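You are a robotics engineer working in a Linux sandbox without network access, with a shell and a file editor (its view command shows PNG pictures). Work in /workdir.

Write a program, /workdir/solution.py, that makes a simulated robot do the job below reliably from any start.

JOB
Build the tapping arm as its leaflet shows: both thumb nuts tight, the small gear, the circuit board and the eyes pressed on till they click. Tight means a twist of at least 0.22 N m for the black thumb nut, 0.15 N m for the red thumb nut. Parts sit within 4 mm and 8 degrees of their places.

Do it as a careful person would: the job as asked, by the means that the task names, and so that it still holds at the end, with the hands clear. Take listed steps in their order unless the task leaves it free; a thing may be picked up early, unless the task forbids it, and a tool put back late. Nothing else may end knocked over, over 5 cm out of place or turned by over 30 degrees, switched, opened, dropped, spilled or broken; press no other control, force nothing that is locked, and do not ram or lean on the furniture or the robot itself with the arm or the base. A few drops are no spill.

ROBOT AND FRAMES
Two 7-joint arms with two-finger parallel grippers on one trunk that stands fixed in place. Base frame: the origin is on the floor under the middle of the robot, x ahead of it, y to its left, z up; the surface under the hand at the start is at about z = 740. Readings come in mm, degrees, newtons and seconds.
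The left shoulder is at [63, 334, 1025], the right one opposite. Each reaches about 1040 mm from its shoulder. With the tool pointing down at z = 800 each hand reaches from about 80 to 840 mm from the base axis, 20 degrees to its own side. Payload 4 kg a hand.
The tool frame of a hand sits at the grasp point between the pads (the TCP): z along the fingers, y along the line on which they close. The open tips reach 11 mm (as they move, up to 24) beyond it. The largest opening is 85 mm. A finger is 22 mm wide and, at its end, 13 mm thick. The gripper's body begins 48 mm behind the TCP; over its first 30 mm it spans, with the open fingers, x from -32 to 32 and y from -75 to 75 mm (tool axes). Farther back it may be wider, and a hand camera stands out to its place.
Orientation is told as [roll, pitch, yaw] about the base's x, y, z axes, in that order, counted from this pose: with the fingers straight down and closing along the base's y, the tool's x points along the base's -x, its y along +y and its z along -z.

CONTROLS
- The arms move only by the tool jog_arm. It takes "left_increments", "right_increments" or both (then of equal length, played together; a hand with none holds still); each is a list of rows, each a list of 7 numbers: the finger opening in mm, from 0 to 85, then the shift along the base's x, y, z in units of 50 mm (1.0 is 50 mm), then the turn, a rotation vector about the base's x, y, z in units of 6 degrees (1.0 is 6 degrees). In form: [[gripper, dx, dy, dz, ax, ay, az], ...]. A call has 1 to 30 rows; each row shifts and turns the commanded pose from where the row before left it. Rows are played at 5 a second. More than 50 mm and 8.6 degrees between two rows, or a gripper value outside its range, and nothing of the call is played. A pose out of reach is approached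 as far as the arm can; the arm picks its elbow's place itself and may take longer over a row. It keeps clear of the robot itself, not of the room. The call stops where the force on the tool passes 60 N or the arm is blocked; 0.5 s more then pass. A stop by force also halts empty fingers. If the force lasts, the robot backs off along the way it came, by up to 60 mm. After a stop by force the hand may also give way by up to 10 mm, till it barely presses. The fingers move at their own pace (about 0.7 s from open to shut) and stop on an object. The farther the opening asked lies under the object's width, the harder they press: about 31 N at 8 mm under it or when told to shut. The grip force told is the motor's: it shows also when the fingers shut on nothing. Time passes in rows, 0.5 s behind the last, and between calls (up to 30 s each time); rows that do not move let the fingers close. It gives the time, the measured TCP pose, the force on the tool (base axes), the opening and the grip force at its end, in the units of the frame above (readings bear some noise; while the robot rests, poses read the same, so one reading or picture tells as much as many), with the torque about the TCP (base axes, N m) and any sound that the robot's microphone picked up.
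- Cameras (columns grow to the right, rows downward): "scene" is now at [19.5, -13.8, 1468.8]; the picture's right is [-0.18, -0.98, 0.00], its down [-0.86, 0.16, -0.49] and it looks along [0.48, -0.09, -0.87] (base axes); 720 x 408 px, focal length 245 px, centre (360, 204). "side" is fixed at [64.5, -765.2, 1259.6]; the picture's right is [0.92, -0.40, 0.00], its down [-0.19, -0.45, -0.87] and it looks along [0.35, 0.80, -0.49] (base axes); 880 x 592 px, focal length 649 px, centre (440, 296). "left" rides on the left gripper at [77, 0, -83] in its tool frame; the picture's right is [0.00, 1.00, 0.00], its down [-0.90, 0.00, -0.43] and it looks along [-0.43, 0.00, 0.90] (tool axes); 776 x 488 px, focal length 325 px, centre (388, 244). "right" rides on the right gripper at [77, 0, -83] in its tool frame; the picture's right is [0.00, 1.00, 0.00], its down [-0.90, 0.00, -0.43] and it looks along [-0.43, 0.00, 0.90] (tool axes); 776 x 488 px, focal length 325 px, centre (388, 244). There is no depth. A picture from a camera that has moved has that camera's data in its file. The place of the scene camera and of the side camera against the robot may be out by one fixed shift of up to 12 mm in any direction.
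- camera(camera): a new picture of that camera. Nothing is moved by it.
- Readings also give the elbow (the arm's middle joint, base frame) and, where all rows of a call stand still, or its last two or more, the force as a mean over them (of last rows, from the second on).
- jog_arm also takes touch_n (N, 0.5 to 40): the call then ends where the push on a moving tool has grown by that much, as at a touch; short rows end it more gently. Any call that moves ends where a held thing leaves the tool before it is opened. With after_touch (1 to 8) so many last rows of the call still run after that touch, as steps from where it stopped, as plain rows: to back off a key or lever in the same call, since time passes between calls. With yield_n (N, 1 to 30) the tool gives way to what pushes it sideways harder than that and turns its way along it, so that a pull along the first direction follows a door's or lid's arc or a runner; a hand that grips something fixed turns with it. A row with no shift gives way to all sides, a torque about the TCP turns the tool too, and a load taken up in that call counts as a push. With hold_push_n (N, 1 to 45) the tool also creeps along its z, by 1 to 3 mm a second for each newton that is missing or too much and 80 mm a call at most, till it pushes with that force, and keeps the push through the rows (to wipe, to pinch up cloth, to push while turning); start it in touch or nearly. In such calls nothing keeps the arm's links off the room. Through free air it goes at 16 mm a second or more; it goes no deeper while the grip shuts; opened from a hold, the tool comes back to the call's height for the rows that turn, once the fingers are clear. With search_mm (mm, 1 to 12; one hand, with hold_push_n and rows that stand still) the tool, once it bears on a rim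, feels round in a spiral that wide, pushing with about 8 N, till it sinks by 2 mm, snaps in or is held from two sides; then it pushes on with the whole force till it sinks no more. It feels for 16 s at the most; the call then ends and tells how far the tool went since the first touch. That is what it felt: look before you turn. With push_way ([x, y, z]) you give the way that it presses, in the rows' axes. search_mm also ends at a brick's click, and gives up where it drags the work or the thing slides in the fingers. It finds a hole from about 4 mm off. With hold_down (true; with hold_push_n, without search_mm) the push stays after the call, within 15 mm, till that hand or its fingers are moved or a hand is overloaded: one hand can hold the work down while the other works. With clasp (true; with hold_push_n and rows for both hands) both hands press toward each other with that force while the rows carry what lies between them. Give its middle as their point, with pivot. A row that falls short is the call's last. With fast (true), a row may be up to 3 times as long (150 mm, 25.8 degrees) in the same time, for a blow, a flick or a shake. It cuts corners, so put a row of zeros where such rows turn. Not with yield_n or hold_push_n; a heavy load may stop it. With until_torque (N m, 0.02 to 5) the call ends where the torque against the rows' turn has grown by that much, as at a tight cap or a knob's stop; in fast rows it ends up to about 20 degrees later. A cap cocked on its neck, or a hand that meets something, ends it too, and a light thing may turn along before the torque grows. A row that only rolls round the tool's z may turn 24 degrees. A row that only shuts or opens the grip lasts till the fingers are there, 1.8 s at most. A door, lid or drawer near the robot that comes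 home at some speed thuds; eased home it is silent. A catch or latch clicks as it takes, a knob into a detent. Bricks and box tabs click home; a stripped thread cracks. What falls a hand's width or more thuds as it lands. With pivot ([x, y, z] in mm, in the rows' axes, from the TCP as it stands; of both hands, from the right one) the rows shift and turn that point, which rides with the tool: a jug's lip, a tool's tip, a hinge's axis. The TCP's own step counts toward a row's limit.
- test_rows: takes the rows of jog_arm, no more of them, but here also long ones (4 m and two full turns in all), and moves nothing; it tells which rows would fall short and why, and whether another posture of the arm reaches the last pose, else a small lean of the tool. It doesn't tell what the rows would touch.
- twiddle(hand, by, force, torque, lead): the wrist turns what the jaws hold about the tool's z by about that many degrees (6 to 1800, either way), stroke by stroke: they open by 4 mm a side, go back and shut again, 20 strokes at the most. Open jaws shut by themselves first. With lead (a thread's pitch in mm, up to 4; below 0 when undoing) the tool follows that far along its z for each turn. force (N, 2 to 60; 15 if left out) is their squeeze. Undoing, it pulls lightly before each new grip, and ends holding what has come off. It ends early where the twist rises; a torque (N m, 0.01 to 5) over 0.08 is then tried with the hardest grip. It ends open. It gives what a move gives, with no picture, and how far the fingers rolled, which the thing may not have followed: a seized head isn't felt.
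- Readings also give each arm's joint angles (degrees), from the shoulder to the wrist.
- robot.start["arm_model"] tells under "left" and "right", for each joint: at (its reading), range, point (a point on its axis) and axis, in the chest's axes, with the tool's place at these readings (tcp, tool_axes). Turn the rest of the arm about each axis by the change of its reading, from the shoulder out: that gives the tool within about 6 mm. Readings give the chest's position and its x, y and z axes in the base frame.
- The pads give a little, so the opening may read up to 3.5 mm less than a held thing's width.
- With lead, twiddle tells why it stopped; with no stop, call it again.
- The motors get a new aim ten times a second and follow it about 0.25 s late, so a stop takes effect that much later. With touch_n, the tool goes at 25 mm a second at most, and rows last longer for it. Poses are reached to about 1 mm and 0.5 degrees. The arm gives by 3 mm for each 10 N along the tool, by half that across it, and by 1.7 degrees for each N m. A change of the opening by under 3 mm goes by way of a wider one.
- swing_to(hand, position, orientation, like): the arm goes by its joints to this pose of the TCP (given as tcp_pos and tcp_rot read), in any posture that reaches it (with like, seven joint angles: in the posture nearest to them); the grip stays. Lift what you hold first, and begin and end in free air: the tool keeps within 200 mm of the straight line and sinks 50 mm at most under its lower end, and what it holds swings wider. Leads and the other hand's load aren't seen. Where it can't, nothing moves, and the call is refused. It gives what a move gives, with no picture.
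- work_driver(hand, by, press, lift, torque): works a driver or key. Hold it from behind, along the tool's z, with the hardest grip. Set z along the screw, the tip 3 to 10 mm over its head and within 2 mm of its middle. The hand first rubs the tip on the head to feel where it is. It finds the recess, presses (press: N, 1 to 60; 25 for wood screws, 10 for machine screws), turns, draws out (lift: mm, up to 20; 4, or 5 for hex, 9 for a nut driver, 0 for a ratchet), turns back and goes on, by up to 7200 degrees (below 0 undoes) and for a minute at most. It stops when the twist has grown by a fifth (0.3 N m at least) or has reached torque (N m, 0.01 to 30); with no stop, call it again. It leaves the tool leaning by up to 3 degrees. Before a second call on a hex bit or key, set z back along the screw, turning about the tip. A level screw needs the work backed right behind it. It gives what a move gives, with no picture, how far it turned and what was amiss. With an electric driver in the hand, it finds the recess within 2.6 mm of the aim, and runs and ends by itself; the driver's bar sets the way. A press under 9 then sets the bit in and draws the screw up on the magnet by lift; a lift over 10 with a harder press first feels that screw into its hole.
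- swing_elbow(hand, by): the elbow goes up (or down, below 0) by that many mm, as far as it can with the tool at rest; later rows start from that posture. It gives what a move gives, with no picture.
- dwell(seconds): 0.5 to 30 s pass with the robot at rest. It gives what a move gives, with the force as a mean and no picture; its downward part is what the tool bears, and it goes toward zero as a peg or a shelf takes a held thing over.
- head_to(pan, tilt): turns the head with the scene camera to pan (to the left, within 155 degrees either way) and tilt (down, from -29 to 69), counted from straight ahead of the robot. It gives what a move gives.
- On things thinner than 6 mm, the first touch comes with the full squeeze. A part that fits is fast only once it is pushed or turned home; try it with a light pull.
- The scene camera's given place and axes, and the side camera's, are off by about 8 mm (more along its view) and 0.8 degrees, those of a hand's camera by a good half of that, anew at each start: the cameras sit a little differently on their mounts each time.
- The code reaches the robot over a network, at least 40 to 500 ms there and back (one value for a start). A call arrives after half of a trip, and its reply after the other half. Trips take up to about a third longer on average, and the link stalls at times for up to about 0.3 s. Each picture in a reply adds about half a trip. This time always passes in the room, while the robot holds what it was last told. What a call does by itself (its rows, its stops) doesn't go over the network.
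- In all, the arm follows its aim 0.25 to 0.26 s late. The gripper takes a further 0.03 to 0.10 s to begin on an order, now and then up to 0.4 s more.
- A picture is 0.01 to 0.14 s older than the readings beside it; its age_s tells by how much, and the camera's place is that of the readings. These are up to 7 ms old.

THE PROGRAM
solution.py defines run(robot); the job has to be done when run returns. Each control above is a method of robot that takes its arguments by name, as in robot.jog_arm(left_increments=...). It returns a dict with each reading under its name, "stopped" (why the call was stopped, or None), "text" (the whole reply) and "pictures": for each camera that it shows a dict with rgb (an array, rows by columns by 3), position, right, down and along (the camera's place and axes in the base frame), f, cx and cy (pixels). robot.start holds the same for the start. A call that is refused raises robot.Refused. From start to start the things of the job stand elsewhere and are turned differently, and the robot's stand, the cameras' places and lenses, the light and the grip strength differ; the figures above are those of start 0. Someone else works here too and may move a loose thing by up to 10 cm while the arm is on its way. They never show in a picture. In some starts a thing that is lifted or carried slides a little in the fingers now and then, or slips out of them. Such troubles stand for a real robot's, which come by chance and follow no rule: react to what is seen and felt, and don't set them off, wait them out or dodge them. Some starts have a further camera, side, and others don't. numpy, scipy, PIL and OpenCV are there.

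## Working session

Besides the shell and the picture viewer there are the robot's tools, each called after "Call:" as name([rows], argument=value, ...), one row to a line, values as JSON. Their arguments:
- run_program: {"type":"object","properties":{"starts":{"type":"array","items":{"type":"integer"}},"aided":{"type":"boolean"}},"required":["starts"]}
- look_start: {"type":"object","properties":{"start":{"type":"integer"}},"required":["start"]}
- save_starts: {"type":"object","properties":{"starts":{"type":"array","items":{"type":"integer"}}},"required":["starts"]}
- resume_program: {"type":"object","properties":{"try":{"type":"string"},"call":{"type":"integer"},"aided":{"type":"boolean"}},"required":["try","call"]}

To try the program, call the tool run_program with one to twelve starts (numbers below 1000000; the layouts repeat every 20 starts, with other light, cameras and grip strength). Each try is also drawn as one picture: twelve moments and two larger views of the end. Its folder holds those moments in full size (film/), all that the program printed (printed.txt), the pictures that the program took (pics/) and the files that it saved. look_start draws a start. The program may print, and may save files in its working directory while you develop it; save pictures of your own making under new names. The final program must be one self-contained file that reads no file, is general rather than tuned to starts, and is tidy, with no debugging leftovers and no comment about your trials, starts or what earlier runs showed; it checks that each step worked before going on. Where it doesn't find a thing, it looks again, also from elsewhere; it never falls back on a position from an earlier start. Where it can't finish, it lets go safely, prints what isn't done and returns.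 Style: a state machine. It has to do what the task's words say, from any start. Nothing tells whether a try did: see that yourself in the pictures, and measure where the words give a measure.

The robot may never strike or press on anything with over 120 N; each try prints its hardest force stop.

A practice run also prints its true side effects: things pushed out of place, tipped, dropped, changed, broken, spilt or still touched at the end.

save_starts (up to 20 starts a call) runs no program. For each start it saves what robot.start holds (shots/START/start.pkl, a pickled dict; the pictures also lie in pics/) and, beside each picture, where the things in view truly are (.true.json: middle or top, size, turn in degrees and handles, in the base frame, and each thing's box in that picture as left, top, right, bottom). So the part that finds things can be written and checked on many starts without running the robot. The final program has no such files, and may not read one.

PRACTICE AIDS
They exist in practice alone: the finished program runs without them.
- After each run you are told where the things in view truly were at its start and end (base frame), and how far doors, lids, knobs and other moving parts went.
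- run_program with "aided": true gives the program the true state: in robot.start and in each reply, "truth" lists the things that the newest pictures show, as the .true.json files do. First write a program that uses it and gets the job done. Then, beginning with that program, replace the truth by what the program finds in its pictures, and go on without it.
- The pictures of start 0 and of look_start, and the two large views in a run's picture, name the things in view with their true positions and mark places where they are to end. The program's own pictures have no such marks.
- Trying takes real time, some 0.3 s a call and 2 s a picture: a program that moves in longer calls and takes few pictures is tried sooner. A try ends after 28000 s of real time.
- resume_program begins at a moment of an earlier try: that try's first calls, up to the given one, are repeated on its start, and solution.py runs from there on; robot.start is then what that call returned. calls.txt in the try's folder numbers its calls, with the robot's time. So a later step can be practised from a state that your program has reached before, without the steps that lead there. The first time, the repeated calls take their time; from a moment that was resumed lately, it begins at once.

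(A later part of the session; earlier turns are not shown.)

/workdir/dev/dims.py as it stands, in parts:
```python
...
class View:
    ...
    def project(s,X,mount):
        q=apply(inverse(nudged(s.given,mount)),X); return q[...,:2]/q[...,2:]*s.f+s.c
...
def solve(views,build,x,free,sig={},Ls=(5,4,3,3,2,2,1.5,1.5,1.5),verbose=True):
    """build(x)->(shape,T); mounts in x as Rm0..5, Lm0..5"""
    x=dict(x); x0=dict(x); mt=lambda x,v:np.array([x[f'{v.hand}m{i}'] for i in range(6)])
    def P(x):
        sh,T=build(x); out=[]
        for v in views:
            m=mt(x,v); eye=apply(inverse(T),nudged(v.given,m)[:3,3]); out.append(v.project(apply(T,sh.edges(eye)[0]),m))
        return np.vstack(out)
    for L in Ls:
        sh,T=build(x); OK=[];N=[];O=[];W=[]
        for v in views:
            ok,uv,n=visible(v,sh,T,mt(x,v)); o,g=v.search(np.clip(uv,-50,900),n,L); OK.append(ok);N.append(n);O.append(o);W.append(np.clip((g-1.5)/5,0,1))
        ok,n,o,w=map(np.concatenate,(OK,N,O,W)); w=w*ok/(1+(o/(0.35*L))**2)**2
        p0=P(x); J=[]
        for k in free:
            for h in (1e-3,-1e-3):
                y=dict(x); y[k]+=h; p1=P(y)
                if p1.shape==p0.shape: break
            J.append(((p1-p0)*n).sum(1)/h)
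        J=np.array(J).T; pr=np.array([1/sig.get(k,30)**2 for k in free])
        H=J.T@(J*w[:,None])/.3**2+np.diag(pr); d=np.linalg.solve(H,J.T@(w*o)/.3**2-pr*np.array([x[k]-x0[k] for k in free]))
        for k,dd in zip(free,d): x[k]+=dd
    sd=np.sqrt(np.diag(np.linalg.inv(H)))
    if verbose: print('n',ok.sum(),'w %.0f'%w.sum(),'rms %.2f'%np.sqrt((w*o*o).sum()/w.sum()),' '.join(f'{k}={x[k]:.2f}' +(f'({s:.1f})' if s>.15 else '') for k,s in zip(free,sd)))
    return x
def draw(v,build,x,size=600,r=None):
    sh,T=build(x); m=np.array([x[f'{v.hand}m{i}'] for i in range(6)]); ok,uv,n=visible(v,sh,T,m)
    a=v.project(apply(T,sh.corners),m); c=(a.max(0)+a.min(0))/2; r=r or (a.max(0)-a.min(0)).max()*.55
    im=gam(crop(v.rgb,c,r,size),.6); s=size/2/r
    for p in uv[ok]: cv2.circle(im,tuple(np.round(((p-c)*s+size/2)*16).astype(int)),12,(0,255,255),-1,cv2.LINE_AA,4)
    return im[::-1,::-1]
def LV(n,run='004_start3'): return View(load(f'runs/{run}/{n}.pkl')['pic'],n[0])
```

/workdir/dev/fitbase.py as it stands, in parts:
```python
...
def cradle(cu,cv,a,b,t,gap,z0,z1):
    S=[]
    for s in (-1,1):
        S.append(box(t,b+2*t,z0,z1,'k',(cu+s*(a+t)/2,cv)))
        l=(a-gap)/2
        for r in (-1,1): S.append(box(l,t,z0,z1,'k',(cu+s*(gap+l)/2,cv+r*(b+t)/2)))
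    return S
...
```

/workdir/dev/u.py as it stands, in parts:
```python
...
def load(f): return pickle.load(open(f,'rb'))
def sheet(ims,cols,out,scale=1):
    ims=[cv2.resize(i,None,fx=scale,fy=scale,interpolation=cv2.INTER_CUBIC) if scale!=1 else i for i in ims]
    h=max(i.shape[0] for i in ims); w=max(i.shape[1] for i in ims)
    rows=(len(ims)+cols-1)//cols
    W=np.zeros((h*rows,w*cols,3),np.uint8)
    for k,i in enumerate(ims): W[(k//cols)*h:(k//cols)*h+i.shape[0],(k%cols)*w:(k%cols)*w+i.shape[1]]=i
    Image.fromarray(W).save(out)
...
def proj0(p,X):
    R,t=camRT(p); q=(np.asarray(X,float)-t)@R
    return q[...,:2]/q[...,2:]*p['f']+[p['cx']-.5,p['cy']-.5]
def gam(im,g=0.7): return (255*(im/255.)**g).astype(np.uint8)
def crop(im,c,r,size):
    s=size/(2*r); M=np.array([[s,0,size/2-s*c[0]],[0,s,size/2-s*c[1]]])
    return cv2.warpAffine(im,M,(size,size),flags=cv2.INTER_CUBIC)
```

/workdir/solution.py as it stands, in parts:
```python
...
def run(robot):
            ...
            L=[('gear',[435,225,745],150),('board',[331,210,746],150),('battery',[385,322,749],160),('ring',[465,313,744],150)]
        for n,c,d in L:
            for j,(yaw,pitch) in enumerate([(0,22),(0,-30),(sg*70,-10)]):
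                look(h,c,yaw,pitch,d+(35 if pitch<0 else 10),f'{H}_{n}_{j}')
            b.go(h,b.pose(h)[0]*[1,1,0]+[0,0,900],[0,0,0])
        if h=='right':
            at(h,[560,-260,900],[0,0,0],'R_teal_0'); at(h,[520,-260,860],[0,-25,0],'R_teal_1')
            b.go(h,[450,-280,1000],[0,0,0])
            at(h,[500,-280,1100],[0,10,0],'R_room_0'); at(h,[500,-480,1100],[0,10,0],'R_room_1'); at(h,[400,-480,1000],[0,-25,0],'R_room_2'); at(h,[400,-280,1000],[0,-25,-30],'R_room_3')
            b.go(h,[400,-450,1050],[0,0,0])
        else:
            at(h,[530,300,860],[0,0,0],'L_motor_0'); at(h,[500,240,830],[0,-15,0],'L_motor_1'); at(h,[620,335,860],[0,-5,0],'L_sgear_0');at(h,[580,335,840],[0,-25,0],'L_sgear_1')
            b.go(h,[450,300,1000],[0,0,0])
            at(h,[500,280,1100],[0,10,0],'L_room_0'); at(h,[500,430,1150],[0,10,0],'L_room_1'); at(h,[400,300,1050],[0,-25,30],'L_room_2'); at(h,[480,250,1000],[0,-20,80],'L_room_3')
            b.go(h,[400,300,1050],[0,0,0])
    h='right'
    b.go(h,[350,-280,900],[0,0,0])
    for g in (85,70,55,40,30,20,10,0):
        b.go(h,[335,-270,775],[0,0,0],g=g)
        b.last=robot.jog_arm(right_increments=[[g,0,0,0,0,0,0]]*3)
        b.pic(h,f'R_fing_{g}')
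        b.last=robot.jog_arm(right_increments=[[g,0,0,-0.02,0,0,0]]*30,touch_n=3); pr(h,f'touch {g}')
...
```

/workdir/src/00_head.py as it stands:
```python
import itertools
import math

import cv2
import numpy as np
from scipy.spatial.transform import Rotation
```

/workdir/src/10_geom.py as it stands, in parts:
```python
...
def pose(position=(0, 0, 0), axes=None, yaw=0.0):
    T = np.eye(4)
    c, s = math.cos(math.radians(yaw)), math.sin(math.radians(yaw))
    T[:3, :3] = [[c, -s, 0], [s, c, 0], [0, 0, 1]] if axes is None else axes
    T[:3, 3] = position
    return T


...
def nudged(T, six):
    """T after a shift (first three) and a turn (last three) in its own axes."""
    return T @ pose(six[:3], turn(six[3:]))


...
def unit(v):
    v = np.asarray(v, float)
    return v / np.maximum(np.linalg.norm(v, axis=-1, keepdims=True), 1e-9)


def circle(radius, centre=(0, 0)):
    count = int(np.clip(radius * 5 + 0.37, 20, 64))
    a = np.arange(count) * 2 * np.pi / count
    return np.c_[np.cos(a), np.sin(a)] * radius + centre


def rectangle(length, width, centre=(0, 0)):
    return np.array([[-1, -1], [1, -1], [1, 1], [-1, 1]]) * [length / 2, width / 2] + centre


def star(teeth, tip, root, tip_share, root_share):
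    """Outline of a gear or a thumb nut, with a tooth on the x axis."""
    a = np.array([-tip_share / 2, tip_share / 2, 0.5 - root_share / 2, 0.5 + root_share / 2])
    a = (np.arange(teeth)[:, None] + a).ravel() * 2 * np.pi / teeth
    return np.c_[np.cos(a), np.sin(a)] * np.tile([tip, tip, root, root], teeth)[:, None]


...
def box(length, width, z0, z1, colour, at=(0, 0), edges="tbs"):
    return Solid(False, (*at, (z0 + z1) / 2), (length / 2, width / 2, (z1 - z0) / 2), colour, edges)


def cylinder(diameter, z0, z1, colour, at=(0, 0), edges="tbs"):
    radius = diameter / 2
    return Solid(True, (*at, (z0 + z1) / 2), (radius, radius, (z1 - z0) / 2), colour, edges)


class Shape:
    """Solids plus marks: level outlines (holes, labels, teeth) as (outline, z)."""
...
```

View /workdir/dev/t.png

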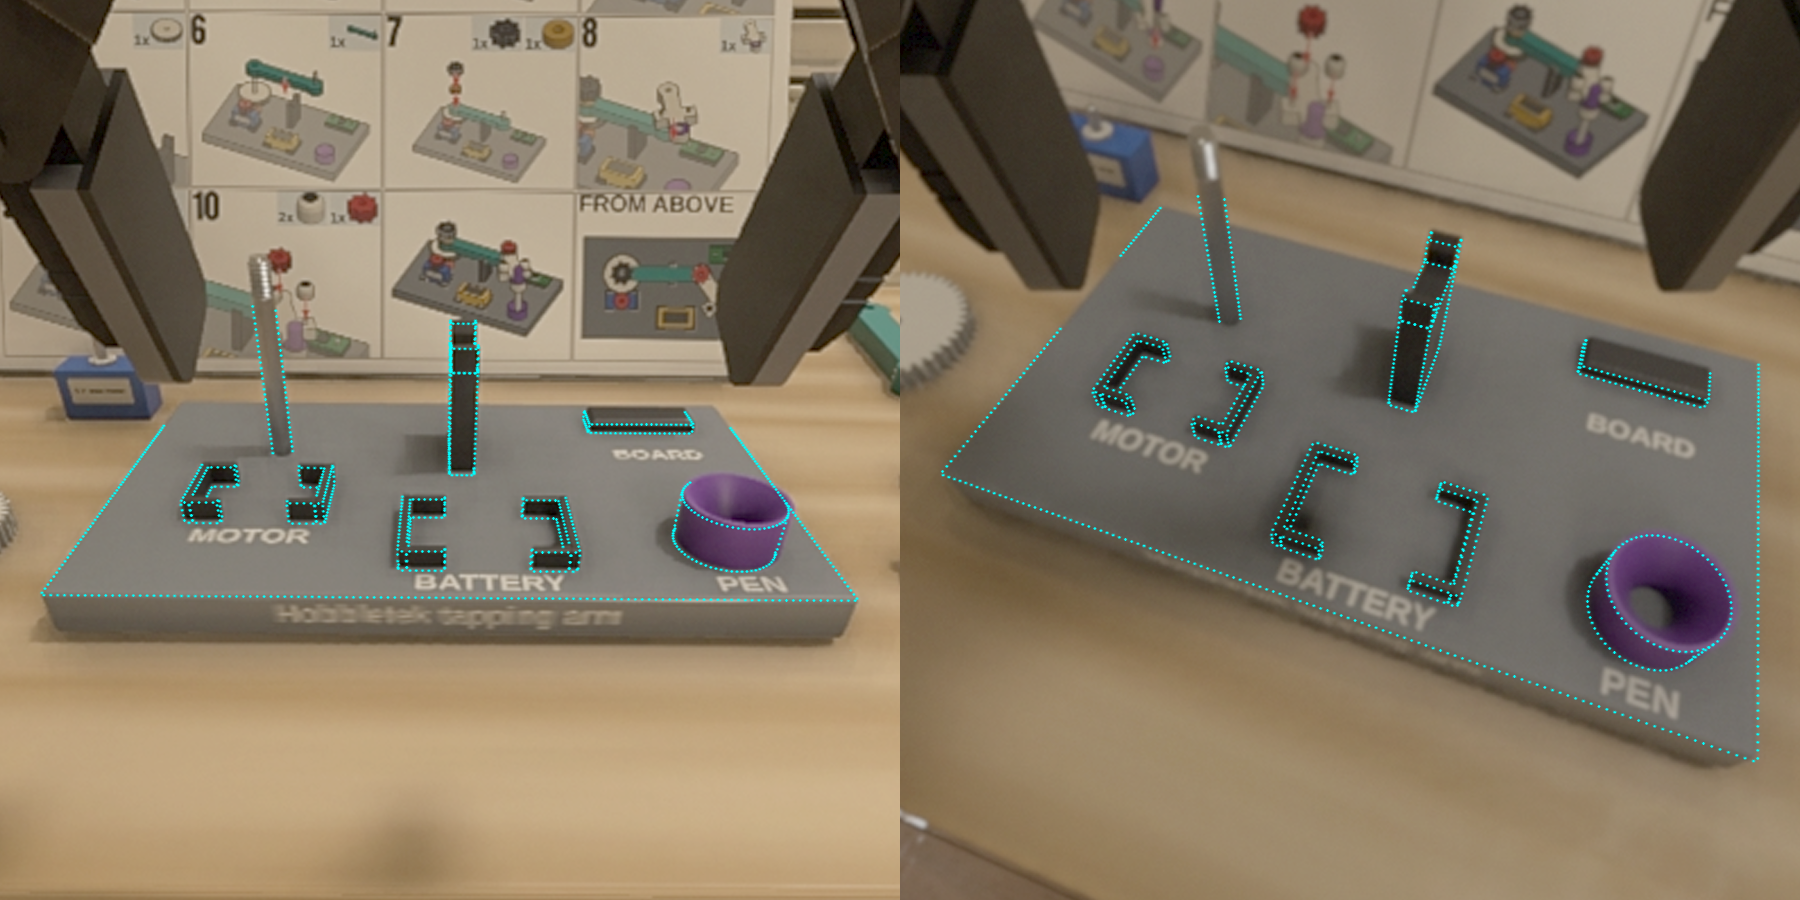

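```bash
cd /workdir; cat > dev/fitparts.py <<'E'
from dims import *
X=pickle.load(open('dev/base_x2.pkl','rb')); M5={k:v for k,v in X.items() if k[1:2]=='m' and k[0] in 'RL'}
M5.update(zip([f'Rm{i}' for i in range(6)],[4.33,-4.3,-2.3,-.14,-.38,-.3])); M5.update(zip([f'Lm{i}' for i in range(6)],[4.29,.46,11.6,-.19,-.42,-.08]))
M4=dict(zip([f'Rm{i}' for i in range(6)],[-2.25,-.3,2.96,-.15,-.16,.05])); M4.update(zip([f'Lm{i}' for i in range(6)],[3.2,-6.4,-11,-.07,.15,.25]))
def mk(f):
    def build(x):
        g=type('G',(),x); S,m=f(g); return Shape(S,m,step=1.0),pose([g.x,g.y,g.z],yaw=g.yaw)
    return build
P={}
P['forearm']=(lambda g:([box(g.L,g.w,0,g.h,'w',(0,0)),cylinder(g.d1,0,g.h,'w',(-g.L/2,0)),cylinder(g.d2,0,g.h,'w',(g.L/2,0)),box(g.cl,g.cw,0,g.ch,'w',(g.cx,0)),*[cylinder(g.pd,g.ch,g.ph,'w',(g.cx,s*g.py),'ts') for s in (-1,1)]],[(circle(g.r1,(-g.L/2,0)),g.h),(circle(g.r2,(g.L/2,0)),g.h),(circle(g.r3,(g.L/2,0)),g.h)]),
   dict(x=482,y=-202,yaw=-90,L=75,w=19,h=14,d1=25,d2=25,cl=17,cw=52,ch=13,cx=9,pd=4,ph=20,py=17.5,r1=3.3,r2=5.5,r3=11),['R_forearm_0','R_forearm_1','R_forearm_2'],5)
P['teal']=(lambda g:([box(g.L,g.w,0,g.h,'w',(0,0)),cylinder(g.d1,0,g.h,'w',(-g.L/2,0)),cylinder(g.d2,0,g.h,'w',(g.L/2,0)),cylinder(g.pd,g.h,g.ph,'w',(g.L/2,0),'ts')],[(circle(g.r1,(-g.L/2,0)),g.h)]),
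   dict(x=414,y=-358,yaw=-96,L=110,w=20,h=12,d1=28,d2=28,pd=6,ph=38,r1=4.4),['R_teal_upper_arm_0','R_teal_upper_arm_1','R_teal_upper_arm_2'],4)
P['eye']=(lambda g:([cylinder(g.d,0,g.h1,'w',edges='bs'),cylinder(12,g.h1,12.5,'w',edges='')],[(circle(g.r),g.h)]),dict(x=364,y=-167,yaw=0,d=17,h1=8,r=4.5,h=13.5),['R_eye_0','R_eye_1','R_eye_2'],5)
def gear(n): return lambda g:([cylinder(2*g.root,0,g.h,'w',edges='')],[(star(n,g.tip,g.root,g.ts,g.rs),g.h),(star(n,g.tip,g.root,g.ts,g.rs),0),(circle(g.r),g.h)])
P['bnut']=(gear(8),dict(x=393,y=-226,yaw=-80,tip=17,root=14,ts=.25,rs=.3,h=14,r=4),['R_bnut_0','R_bnut_1','R_bnut_2'],5)
P['rnut']=(gear(8),dict(x=421,y=-130,yaw=-42,tip=13,root=10.7,ts=.25,rs=.3,h=12,r=3),['R_rnut_0','R_rnut_1','R_rnut_2'],5)
P['tapper']=(lambda g:([cylinder(g.d,g.h1,g.h,'p'),cylinder(g.d2,g.bh,g.h1,'s',edges='s'),box(g.b,g.b,0,g.bh,'b')],[(circle(g.r),g.bh)]),dict(x=455,y=-290,yaw=-90,d=16,h1=68,h=95,d2=10,bh=38,b=40,r=6),['R_tapper_0','R_tapper_1','R_tapper_2'],5)
P['gear']=(gear(40),dict(x=242,y=39,yaw=91,tip=25.5,root=23,ts=.25,rs=.3,h=10,r=4.4),['L_big_white_gear_0','L_big_white_gear_1','L_big_white_gear_2'],4)
P['sgear']=(gear(18),dict(x=650,y=333,yaw=-15,tip=10.5,root=8.5,ts=.2,rs=.3,h=13,r=2.4),['L_sgear_0','L_sgear_1'],5)
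ring=lambda g:([cylinder(g.d,0,g.h,'w')],[(circle(g.r),g.h)])
P['ring']=(ring,dict(x=439,y=129,yaw=0,d=24,h=9,r=4.4),['L_brass_ring_0','L_brass_ring_1','L_brass_ring_2'],4)
P['spacer']=(ring,dict(x=254,y=237,yaw=0,d=21,h=29,r=4.4),['L_orange_spacer_0','L_orange_spacer_1','L_orange_spacer_2'],4)
P['battery']=(lambda g:([box(g.l,g.w,0,g.h,'y')],[(rectangle(g.ll,g.lw),g.h)]),dict(x=283,y=139,yaw=4,l=48,w=26,h=18.5,ll=40,lw=18),['L_yellow_battery_0','L_yellow_battery_1','L_yellow_battery_2'],4)
P['motor']=(lambda g:([box(g.l,g.w,0,g.h,'y'),cylinder(g.d1,g.h,g.h1,'s'),cylinder(g.d2,g.h1,g.h2,'s')],[]),dict(x=252,y=190,yaw=-16,l=40,w=20,h=27,d1=12,h1=29,d2=4.5,h2=39),['L_blue_motor_0','L_blue_motor_1','L_blue_motor_2'],4)
P['board']=(lambda g:([box(g.l,g.w,0,g.h,'y'),box(g.cl,g.cl,g.h,g.h1,'k'),*[cylinder(g.d2,g.h,g.h2,'s',(s*g.px,0)) for s in (-1,1)]],[]),dict(x=360,y=106,yaw=-100,l=50,w=26,h=9,cl=12,h1=10.5,d2=5,h2=12,px=16),['L_green_circuit_board_0','L_green_circuit_board_1','L_green_circuit_board_2'],4)
if __name__=='__main__':
  ims=[]
  for n in sys.argv[1:]:
    f,x,names,run=P[n]; x=dict(x,z=740); dims=[k for k in x if k not in('x','y','z','yaw')]; x.update(M5 if run==5 else M4)
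    V=[LV(k,'005_start14' if run==5 else '004_start3') for k in names]; b=mk(f); print(n)
    m=[f'{names[0][0]}m{i}' for i in range(6)] if names[0][0]=='L' and run==4 else []
    sg={k:(.05 if k in('ts','rs') else 1.5) for k in dims}; sg.update(zip(m,[1,1,3,.1,.1,.1])); sg['yaw']=3
    x=solve(V,b,x,['x','y','yaw']+m,sg,Ls=(6,5,4,3,3),verbose=False)
    x=solve(V,b,x,['x','y','yaw']+dims+m,sg,Ls=(5,4,4,3,3,2,2,2,1.5,1.5))
    ims+=[draw(v,b,x,300) for v in (V+V)[:3]]
  sheet(ims,6,'dev/t.png')
E
time python3 dev/fitparts.py forearm teal eye bnut rnut tapper gear sgear ring spacer battery motor board
```

```text
forearm
n 1790 w 928 rms 0.26 x=482.26 y=-202.27 yaw=-89.52 L=74.85 w=19.59 h=14.07 d1=25.55 d2=24.84 cl=17.31 cw=50.96 ch=13.09 cx=7.62 pd=4.48 ph=19.75 py=17.01 r1=3.34 r2=5.41 r3=11.16
teal
n 1508 w 872 rms 0.25 x=414.28 y=-358.56 yaw=-95.56 L=110.32 w=19.71 h=13.06 d1=27.69 d2=27.46 pd=4.64 ph=37.08 r1=4.66
eye
n 168 w 116 rms 0.19 x=364.32 y=-166.61 yaw=-0.00(3.0) d=16.77 h1=8.00(1.5) r=4.68 h=13.42
bnut
n 595 w 319 rms 0.24 x=393.35 y=-226.23 yaw=-65.79 tip=16.75 root=13.83 ts=0.23 rs=0.37 h=14.05 r=4.44
rnut
n 450 w 261 rms 0.24 x=420.96 y=-130.31 yaw=-27.03 tip=12.95 root=10.64 ts=0.22 rs=0.34 h=12.02 r=3.36
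tapper
n 1093 w 657 rms 0.23 x=455.06 y=-289.41 yaw=-89.71 d=15.54 h1=70.99 h=94.24 d2=9.79 bh=39.95 b=35.72 r=6.09
gear
n 1468 w 337 rms 0.32 x=241.50 y=38.91(0.2) yaw=89.64 tip=26.12(0.2) root=23.39(0.2) ts=0.28 rs=0.26 h=9.61 r=3.86 Lm0=1.58(0.2) Lm1=-5.94(0.2) Lm2=-9.80(1.3) Lm3=0.36 Lm4=0.59 Lm5=0.53
sgear
n 198 w 119 rms 0.21 x=653.10 y=334.99 yaw=-8.49(0.3) tip=11.91 root=10.91 ts=0.23 rs=0.28 h=12.50 r=2.46
ring
n 365 w 292 rms 0.16 x=437.57 y=128.72 yaw=-0.00(3.0) d=24.73 h=9.17 r=4.56 Lm0=3.50(0.3) Lm1=-6.36(0.3) Lm2=-14.95(0.9) Lm3=0.10 Lm4=0.03 Lm5=0.15
spacer
n 389 w 280 rms 0.20 x=252.35 y=237.13 yaw=-0.00(3.0) d=21.04(0.2) h=29.53(0.2) r=4.46 Lm0=3.36(0.2) Lm1=-5.28(0.3) Lm2=-11.00(1.5) Lm3=0.35 Lm4=0.06 Lm5=0.19
battery
n 877 w 571 rms 0.21 x=281.73 y=138.54 yaw=3.80 l=47.03(0.3) w=25.54(0.2) h=19.15 ll=37.54(0.2) lw=17.62 Lm0=1.95(0.2) Lm1=-4.91(0.2) Lm2=-8.89(1.1) Lm3=0.43 Lm4=0.41 Lm5=-0.33
motor
n 926 w 587 rms 0.21 x=250.51 y=189.80 yaw=-16.62 l=40.59(0.2) w=20.18 h=25.53 d1=12.52 h1=27.68 d2=5.10 h2=39.18 Lm0=2.62(0.2) Lm1=-6.25(0.2) Lm2=-14.17(0.7) Lm3=0.21 Lm4=0.23 Lm5=0.11
board
n 1187 w 751 rms 0.22 x=358.44 y=105.63 yaw=-101.46 l=51.84(0.2) w=27.00 h=8.64 cl=12.57 h1=10.01 d2=5.16 h2=12.48 px=16.76 Lm0=2.38(0.2) Lm1=-7.76(0.2) Lm2=-16.00(0.5) Lm3=-0.47 Lm4=0.32 Lm5=0.50
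real	0m41.253s
user	0m40.844s
sys	0m0.251s
```

View /workdir/dev/t.png

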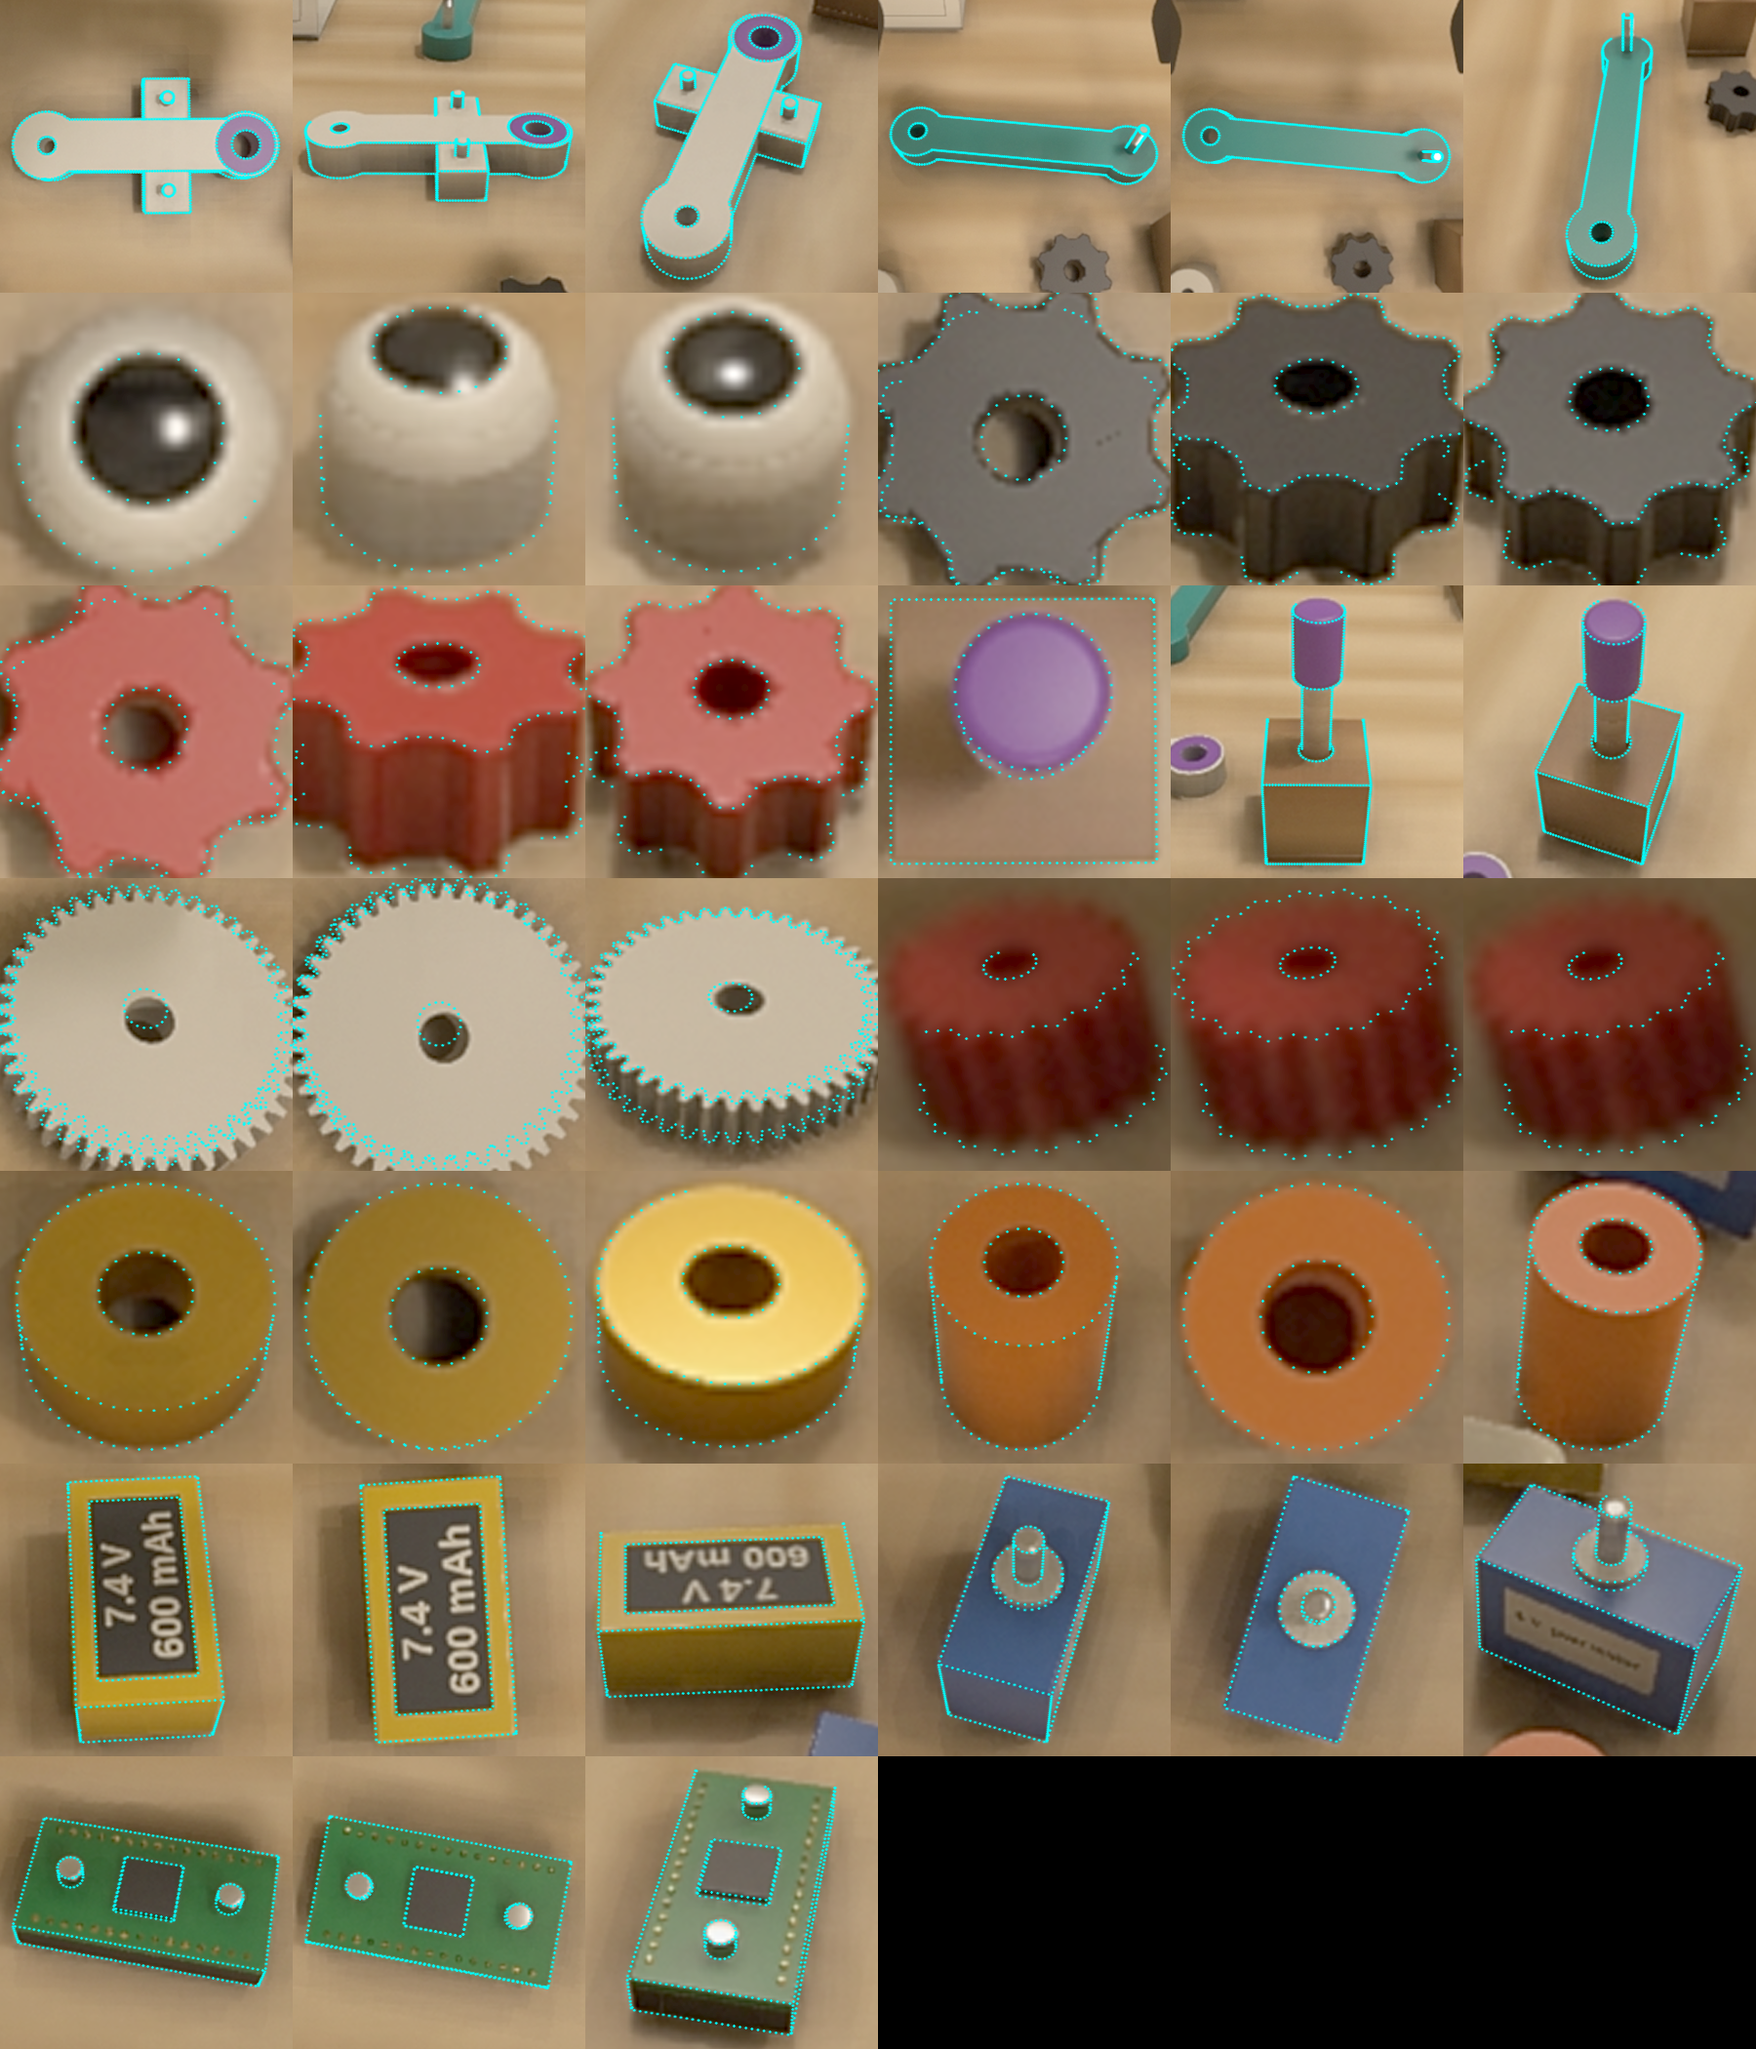

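```bash
cd /workdir
cat > dev/room.py <<'E'
from fitparts import *
def ortho(v,z,box,s=0.8):
    m=np.array([M5[f'{v.hand}m{i}'] for i in range(6)])
    Y,Xx=np.meshgrid(np.arange(box[3],box[2],-1/s),np.arange(box[1],box[0],-1/s))
    uv=v.project(np.stack([Xx,Y,Y*0+z],-1),m).astype(np.float32)
    im=gam(cv2.remap(v.rgb,uv,None,cv2.INTER_CUBIC),.7)
    for y in range(box[2],box[3],100): p=int((box[3]-y)*s); cv2.line(im,(p,0),(p,8),(255,255,0)); cv2.putText(im,str(y),(p-15,22),0,.45,(255,255,0))
    for x in range(box[0],box[1],100): p=int((box[1]-x)*s); cv2.line(im,(0,p),(8,p),(255,255,0)); cv2.putText(im,str(x),(10,p+4),0,.45,(255,255,0))
    return im
if __name__=='__main__':
    L=lambda n:LV(n,'005_start14')
    sheet([gam(np.ascontiguousarray(L(n).rgb[::-1,::-1])) for n in ('L_room_1','L_room_3','R_room_1','R_room_2')],2,'dev/t.png')
    sheet([ortho(L('L_room_1'),740,(200,900,0,900)),ortho(L('R_room_1'),740,(200,900,-900,0))],2,'dev/t2.png')
E
python3 dev/room.py
```

```text
(no output)
```

View /workdir/dev/t.png

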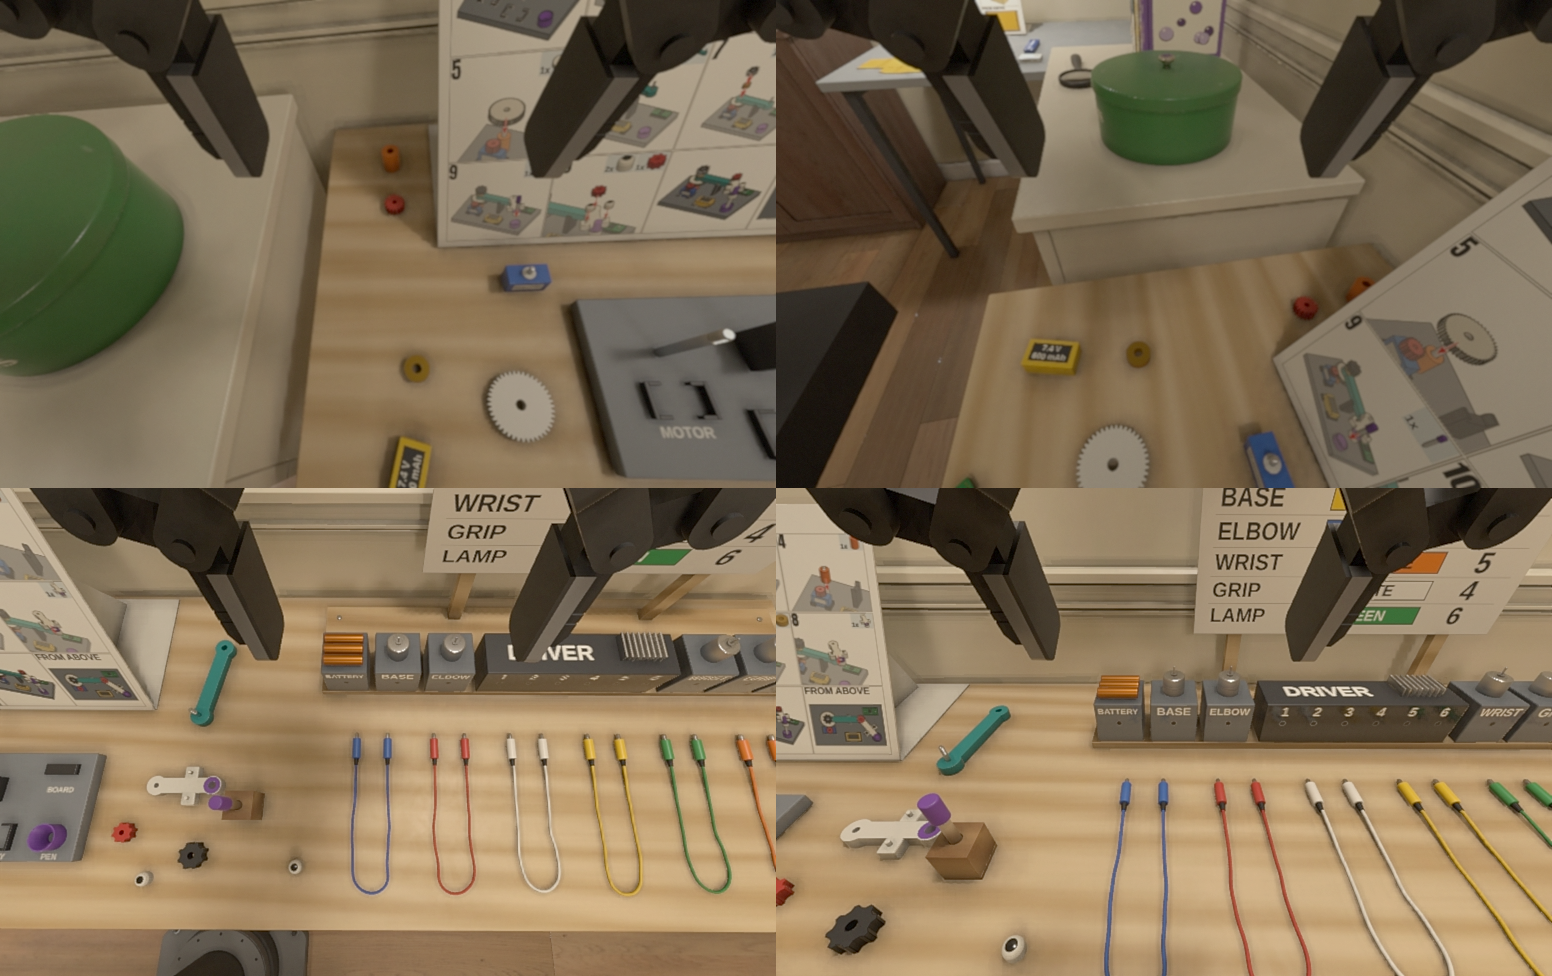

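View /workdir/dev/t2.png

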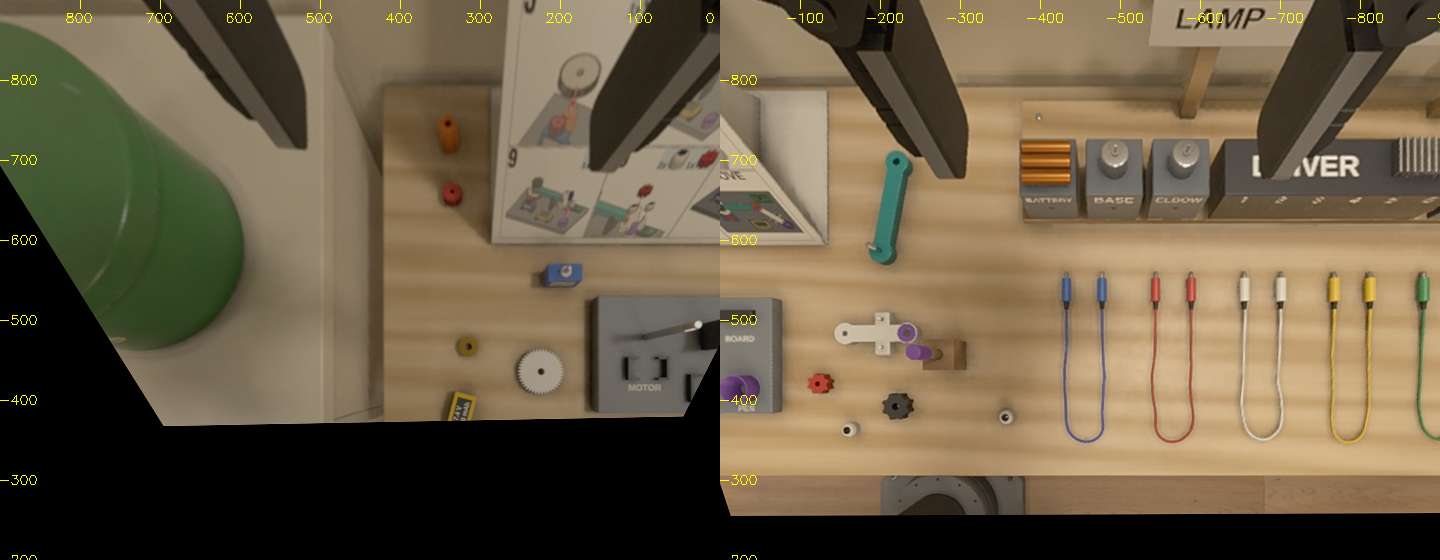

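```bash
cd /workdir; cat > dev/tri.py <<'E'
from fitparts import *
def ray(n,u,w,run='005_start14',M=M5,flip=True):
    v=LV(n,run); m=np.array([M[f'{v.hand}m{i}'] for i in range(6)]); C=nudged(v.given,m)
    uv=np.array([775-u,487-w]) if flip else np.array([u,w]); return C[:3,3],unit(C[:3,:3]@np.r_[(uv-v.c)/v.f,1])
def tri(*rs):
    A=sum(np.eye(3)-np.outer(d,d) for o,d in rs); b=sum((np.eye(3)-np.outer(d,d))@o for o,d in rs); X=np.linalg.solve(A,b)
    return X.round(0),[round(np.linalg.norm(np.cross(X-o,d)),1) for o,d in rs]
def onz(r,z): o,d=r; return (o+d*(z-o[2])/d[2]).round(0)
if __name__=='__main__':
  a=tri(ray('L_room_1',294,95),ray('L_room_3',586,181)); print('dresser back',a)
  print('dresser front',onz(ray('L_room_3',237,218),a[0][2]),'edge',onz(ray('L_room_1',212,480),a[0][2]))
  print('tin near foot',onz(ray('L_room_3',388,165),a[0][2]))
  print('book foot',onz(ray('L_room_3',400,60),a[0][2]))
  print('rig battery top-left back',tri(ray('R_room_1',323,147),ray('R_room_2',321,188)))
  print('rig motor top',tri(ray('R_room_1',398,152),ray('R_room_2',397,182)))
  print('sign corner',tri(ray('R_room_1',423,83),ray('R_room_2',418,145)))
  print('rig box foot',onz(ray('R_room_1',326,203),752))
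  r3=lambda n,u,w: (lambda v:(nudged(v.given,np.array([M4[f'Rm{i}'] for i in range(6)]))))(None)
  def rl(n,u,w):
    v=View(load(f'runs/003_start3/{n}.pkl')['pic'],'R'); C=nudged(v.given,np.array([M4[f'Rm{i}'] for i in range(6)])); uv=np.array([775.5-u/2,487.5-w/2]); return C[:3,3],unit(C[:3,:3]@np.r_[(uv-v.c)/v.f,1])
  print('leaflet pts',tri(rl('leaf_0_-10',765,303),rl('leaf_0_-210',-40,308)),tri(rl('leaf_0_-10',1168,301),rl('leaf_0_-210',364,306)),tri(rl('leaf_0_-210',773,651),rl('leaf_1_-210',776,306)),tri(rl('leaf_1_-210',776,668),rl('leaf_2_-210',762,443)))
  print('rail',tri(rl('leaf_0_-210',1400,400),rl('leaf_1_-210',1400,173)))
E
python3 dev/tri.py; python3 -c "
import sys; sys.path.insert(0,'dev')
from u import *
ims=[]
for n in ('side_a','side_b'):
    d=load(f'runs/005_start14/{n}.pkl'); p=d['pic']; T=np.array(d['read']['right_tcp_pos']); c=proj0(p,T+[0,0,110]); print(c,p['position'],T)
    im=gam(crop(p['rgb'],c,130,700),.55); s=700/260
    for z in range(0,260,20):
        for dx in (-100,-50,0,50,100):
            q=(proj0(p,T+[dx,0,z])-c)*s+350; cv2.circle(im,tuple(q.astype(int)),2,(255,0,0),-1)
            if dx==100: cv2.putText(im,str(z),tuple(q.astype(int)+4),0,.4,(0,0,255))
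    ims.append(im)
sheet(ims,2,'dev/t.png')
sheet([gam(load(f'runs/005_start14/R_fing_{g}.pkl')['pic']['rgb'],.5)[150:,100:676] for g in (85,55,30,10)],2,'dev/t2.png',1.2)
"
```

```text
dresser back (array([760., 446., 825.]), [np.float64(0.4), np.float64(0.4)])
dresser front [355. 447. 825.] edge [390. 448. 825.]
tin near foot [530. 524. 825.]
book foot [641. 972. 825.]
rig battery top-left back (array([ 667., -392.,  827.]), [np.float64(1.8), np.float64(1.8)])
rig motor top (array([ 648., -489.,  846.]), [np.float64(0.2), np.float64(0.2)])
sign corner (array([ 742., -521.,  855.]), [np.float64(0.1), np.float64(0.1)])
rig box foot [ 621. -387.  752.]
leaflet pts (array([629., -10., 979.]), [np.float64(0.4), np.float64(0.4)]) (array([ 630., -110.,  979.]), [np.float64(0.4), np.float64(0.4)]) (array([ 586., -211.,  904.]), [np.float64(0.8), np.float64(0.8)]) (array([ 545., -211.,  826.]), [np.float64(0.1), np.float64(0.1)])
rail (array([ 691., -442.,  930.]), [np.float64(2.8), np.float64(2.8)])Traceback (most recent call last):
  File "<string>", line 6, in <module>
    d=load(f'runs/005_start14/{n}.pkl'); p=d['pic']; T=np.array(d['read']['right_tcp_pos']); c=proj0(p,T+[0,0,110]); print(c,p['position'],T)
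                                                                ~~~~~~~~~^^^^^^^^^^^^^^^^^
KeyError: 'right_tcp_pos'
```

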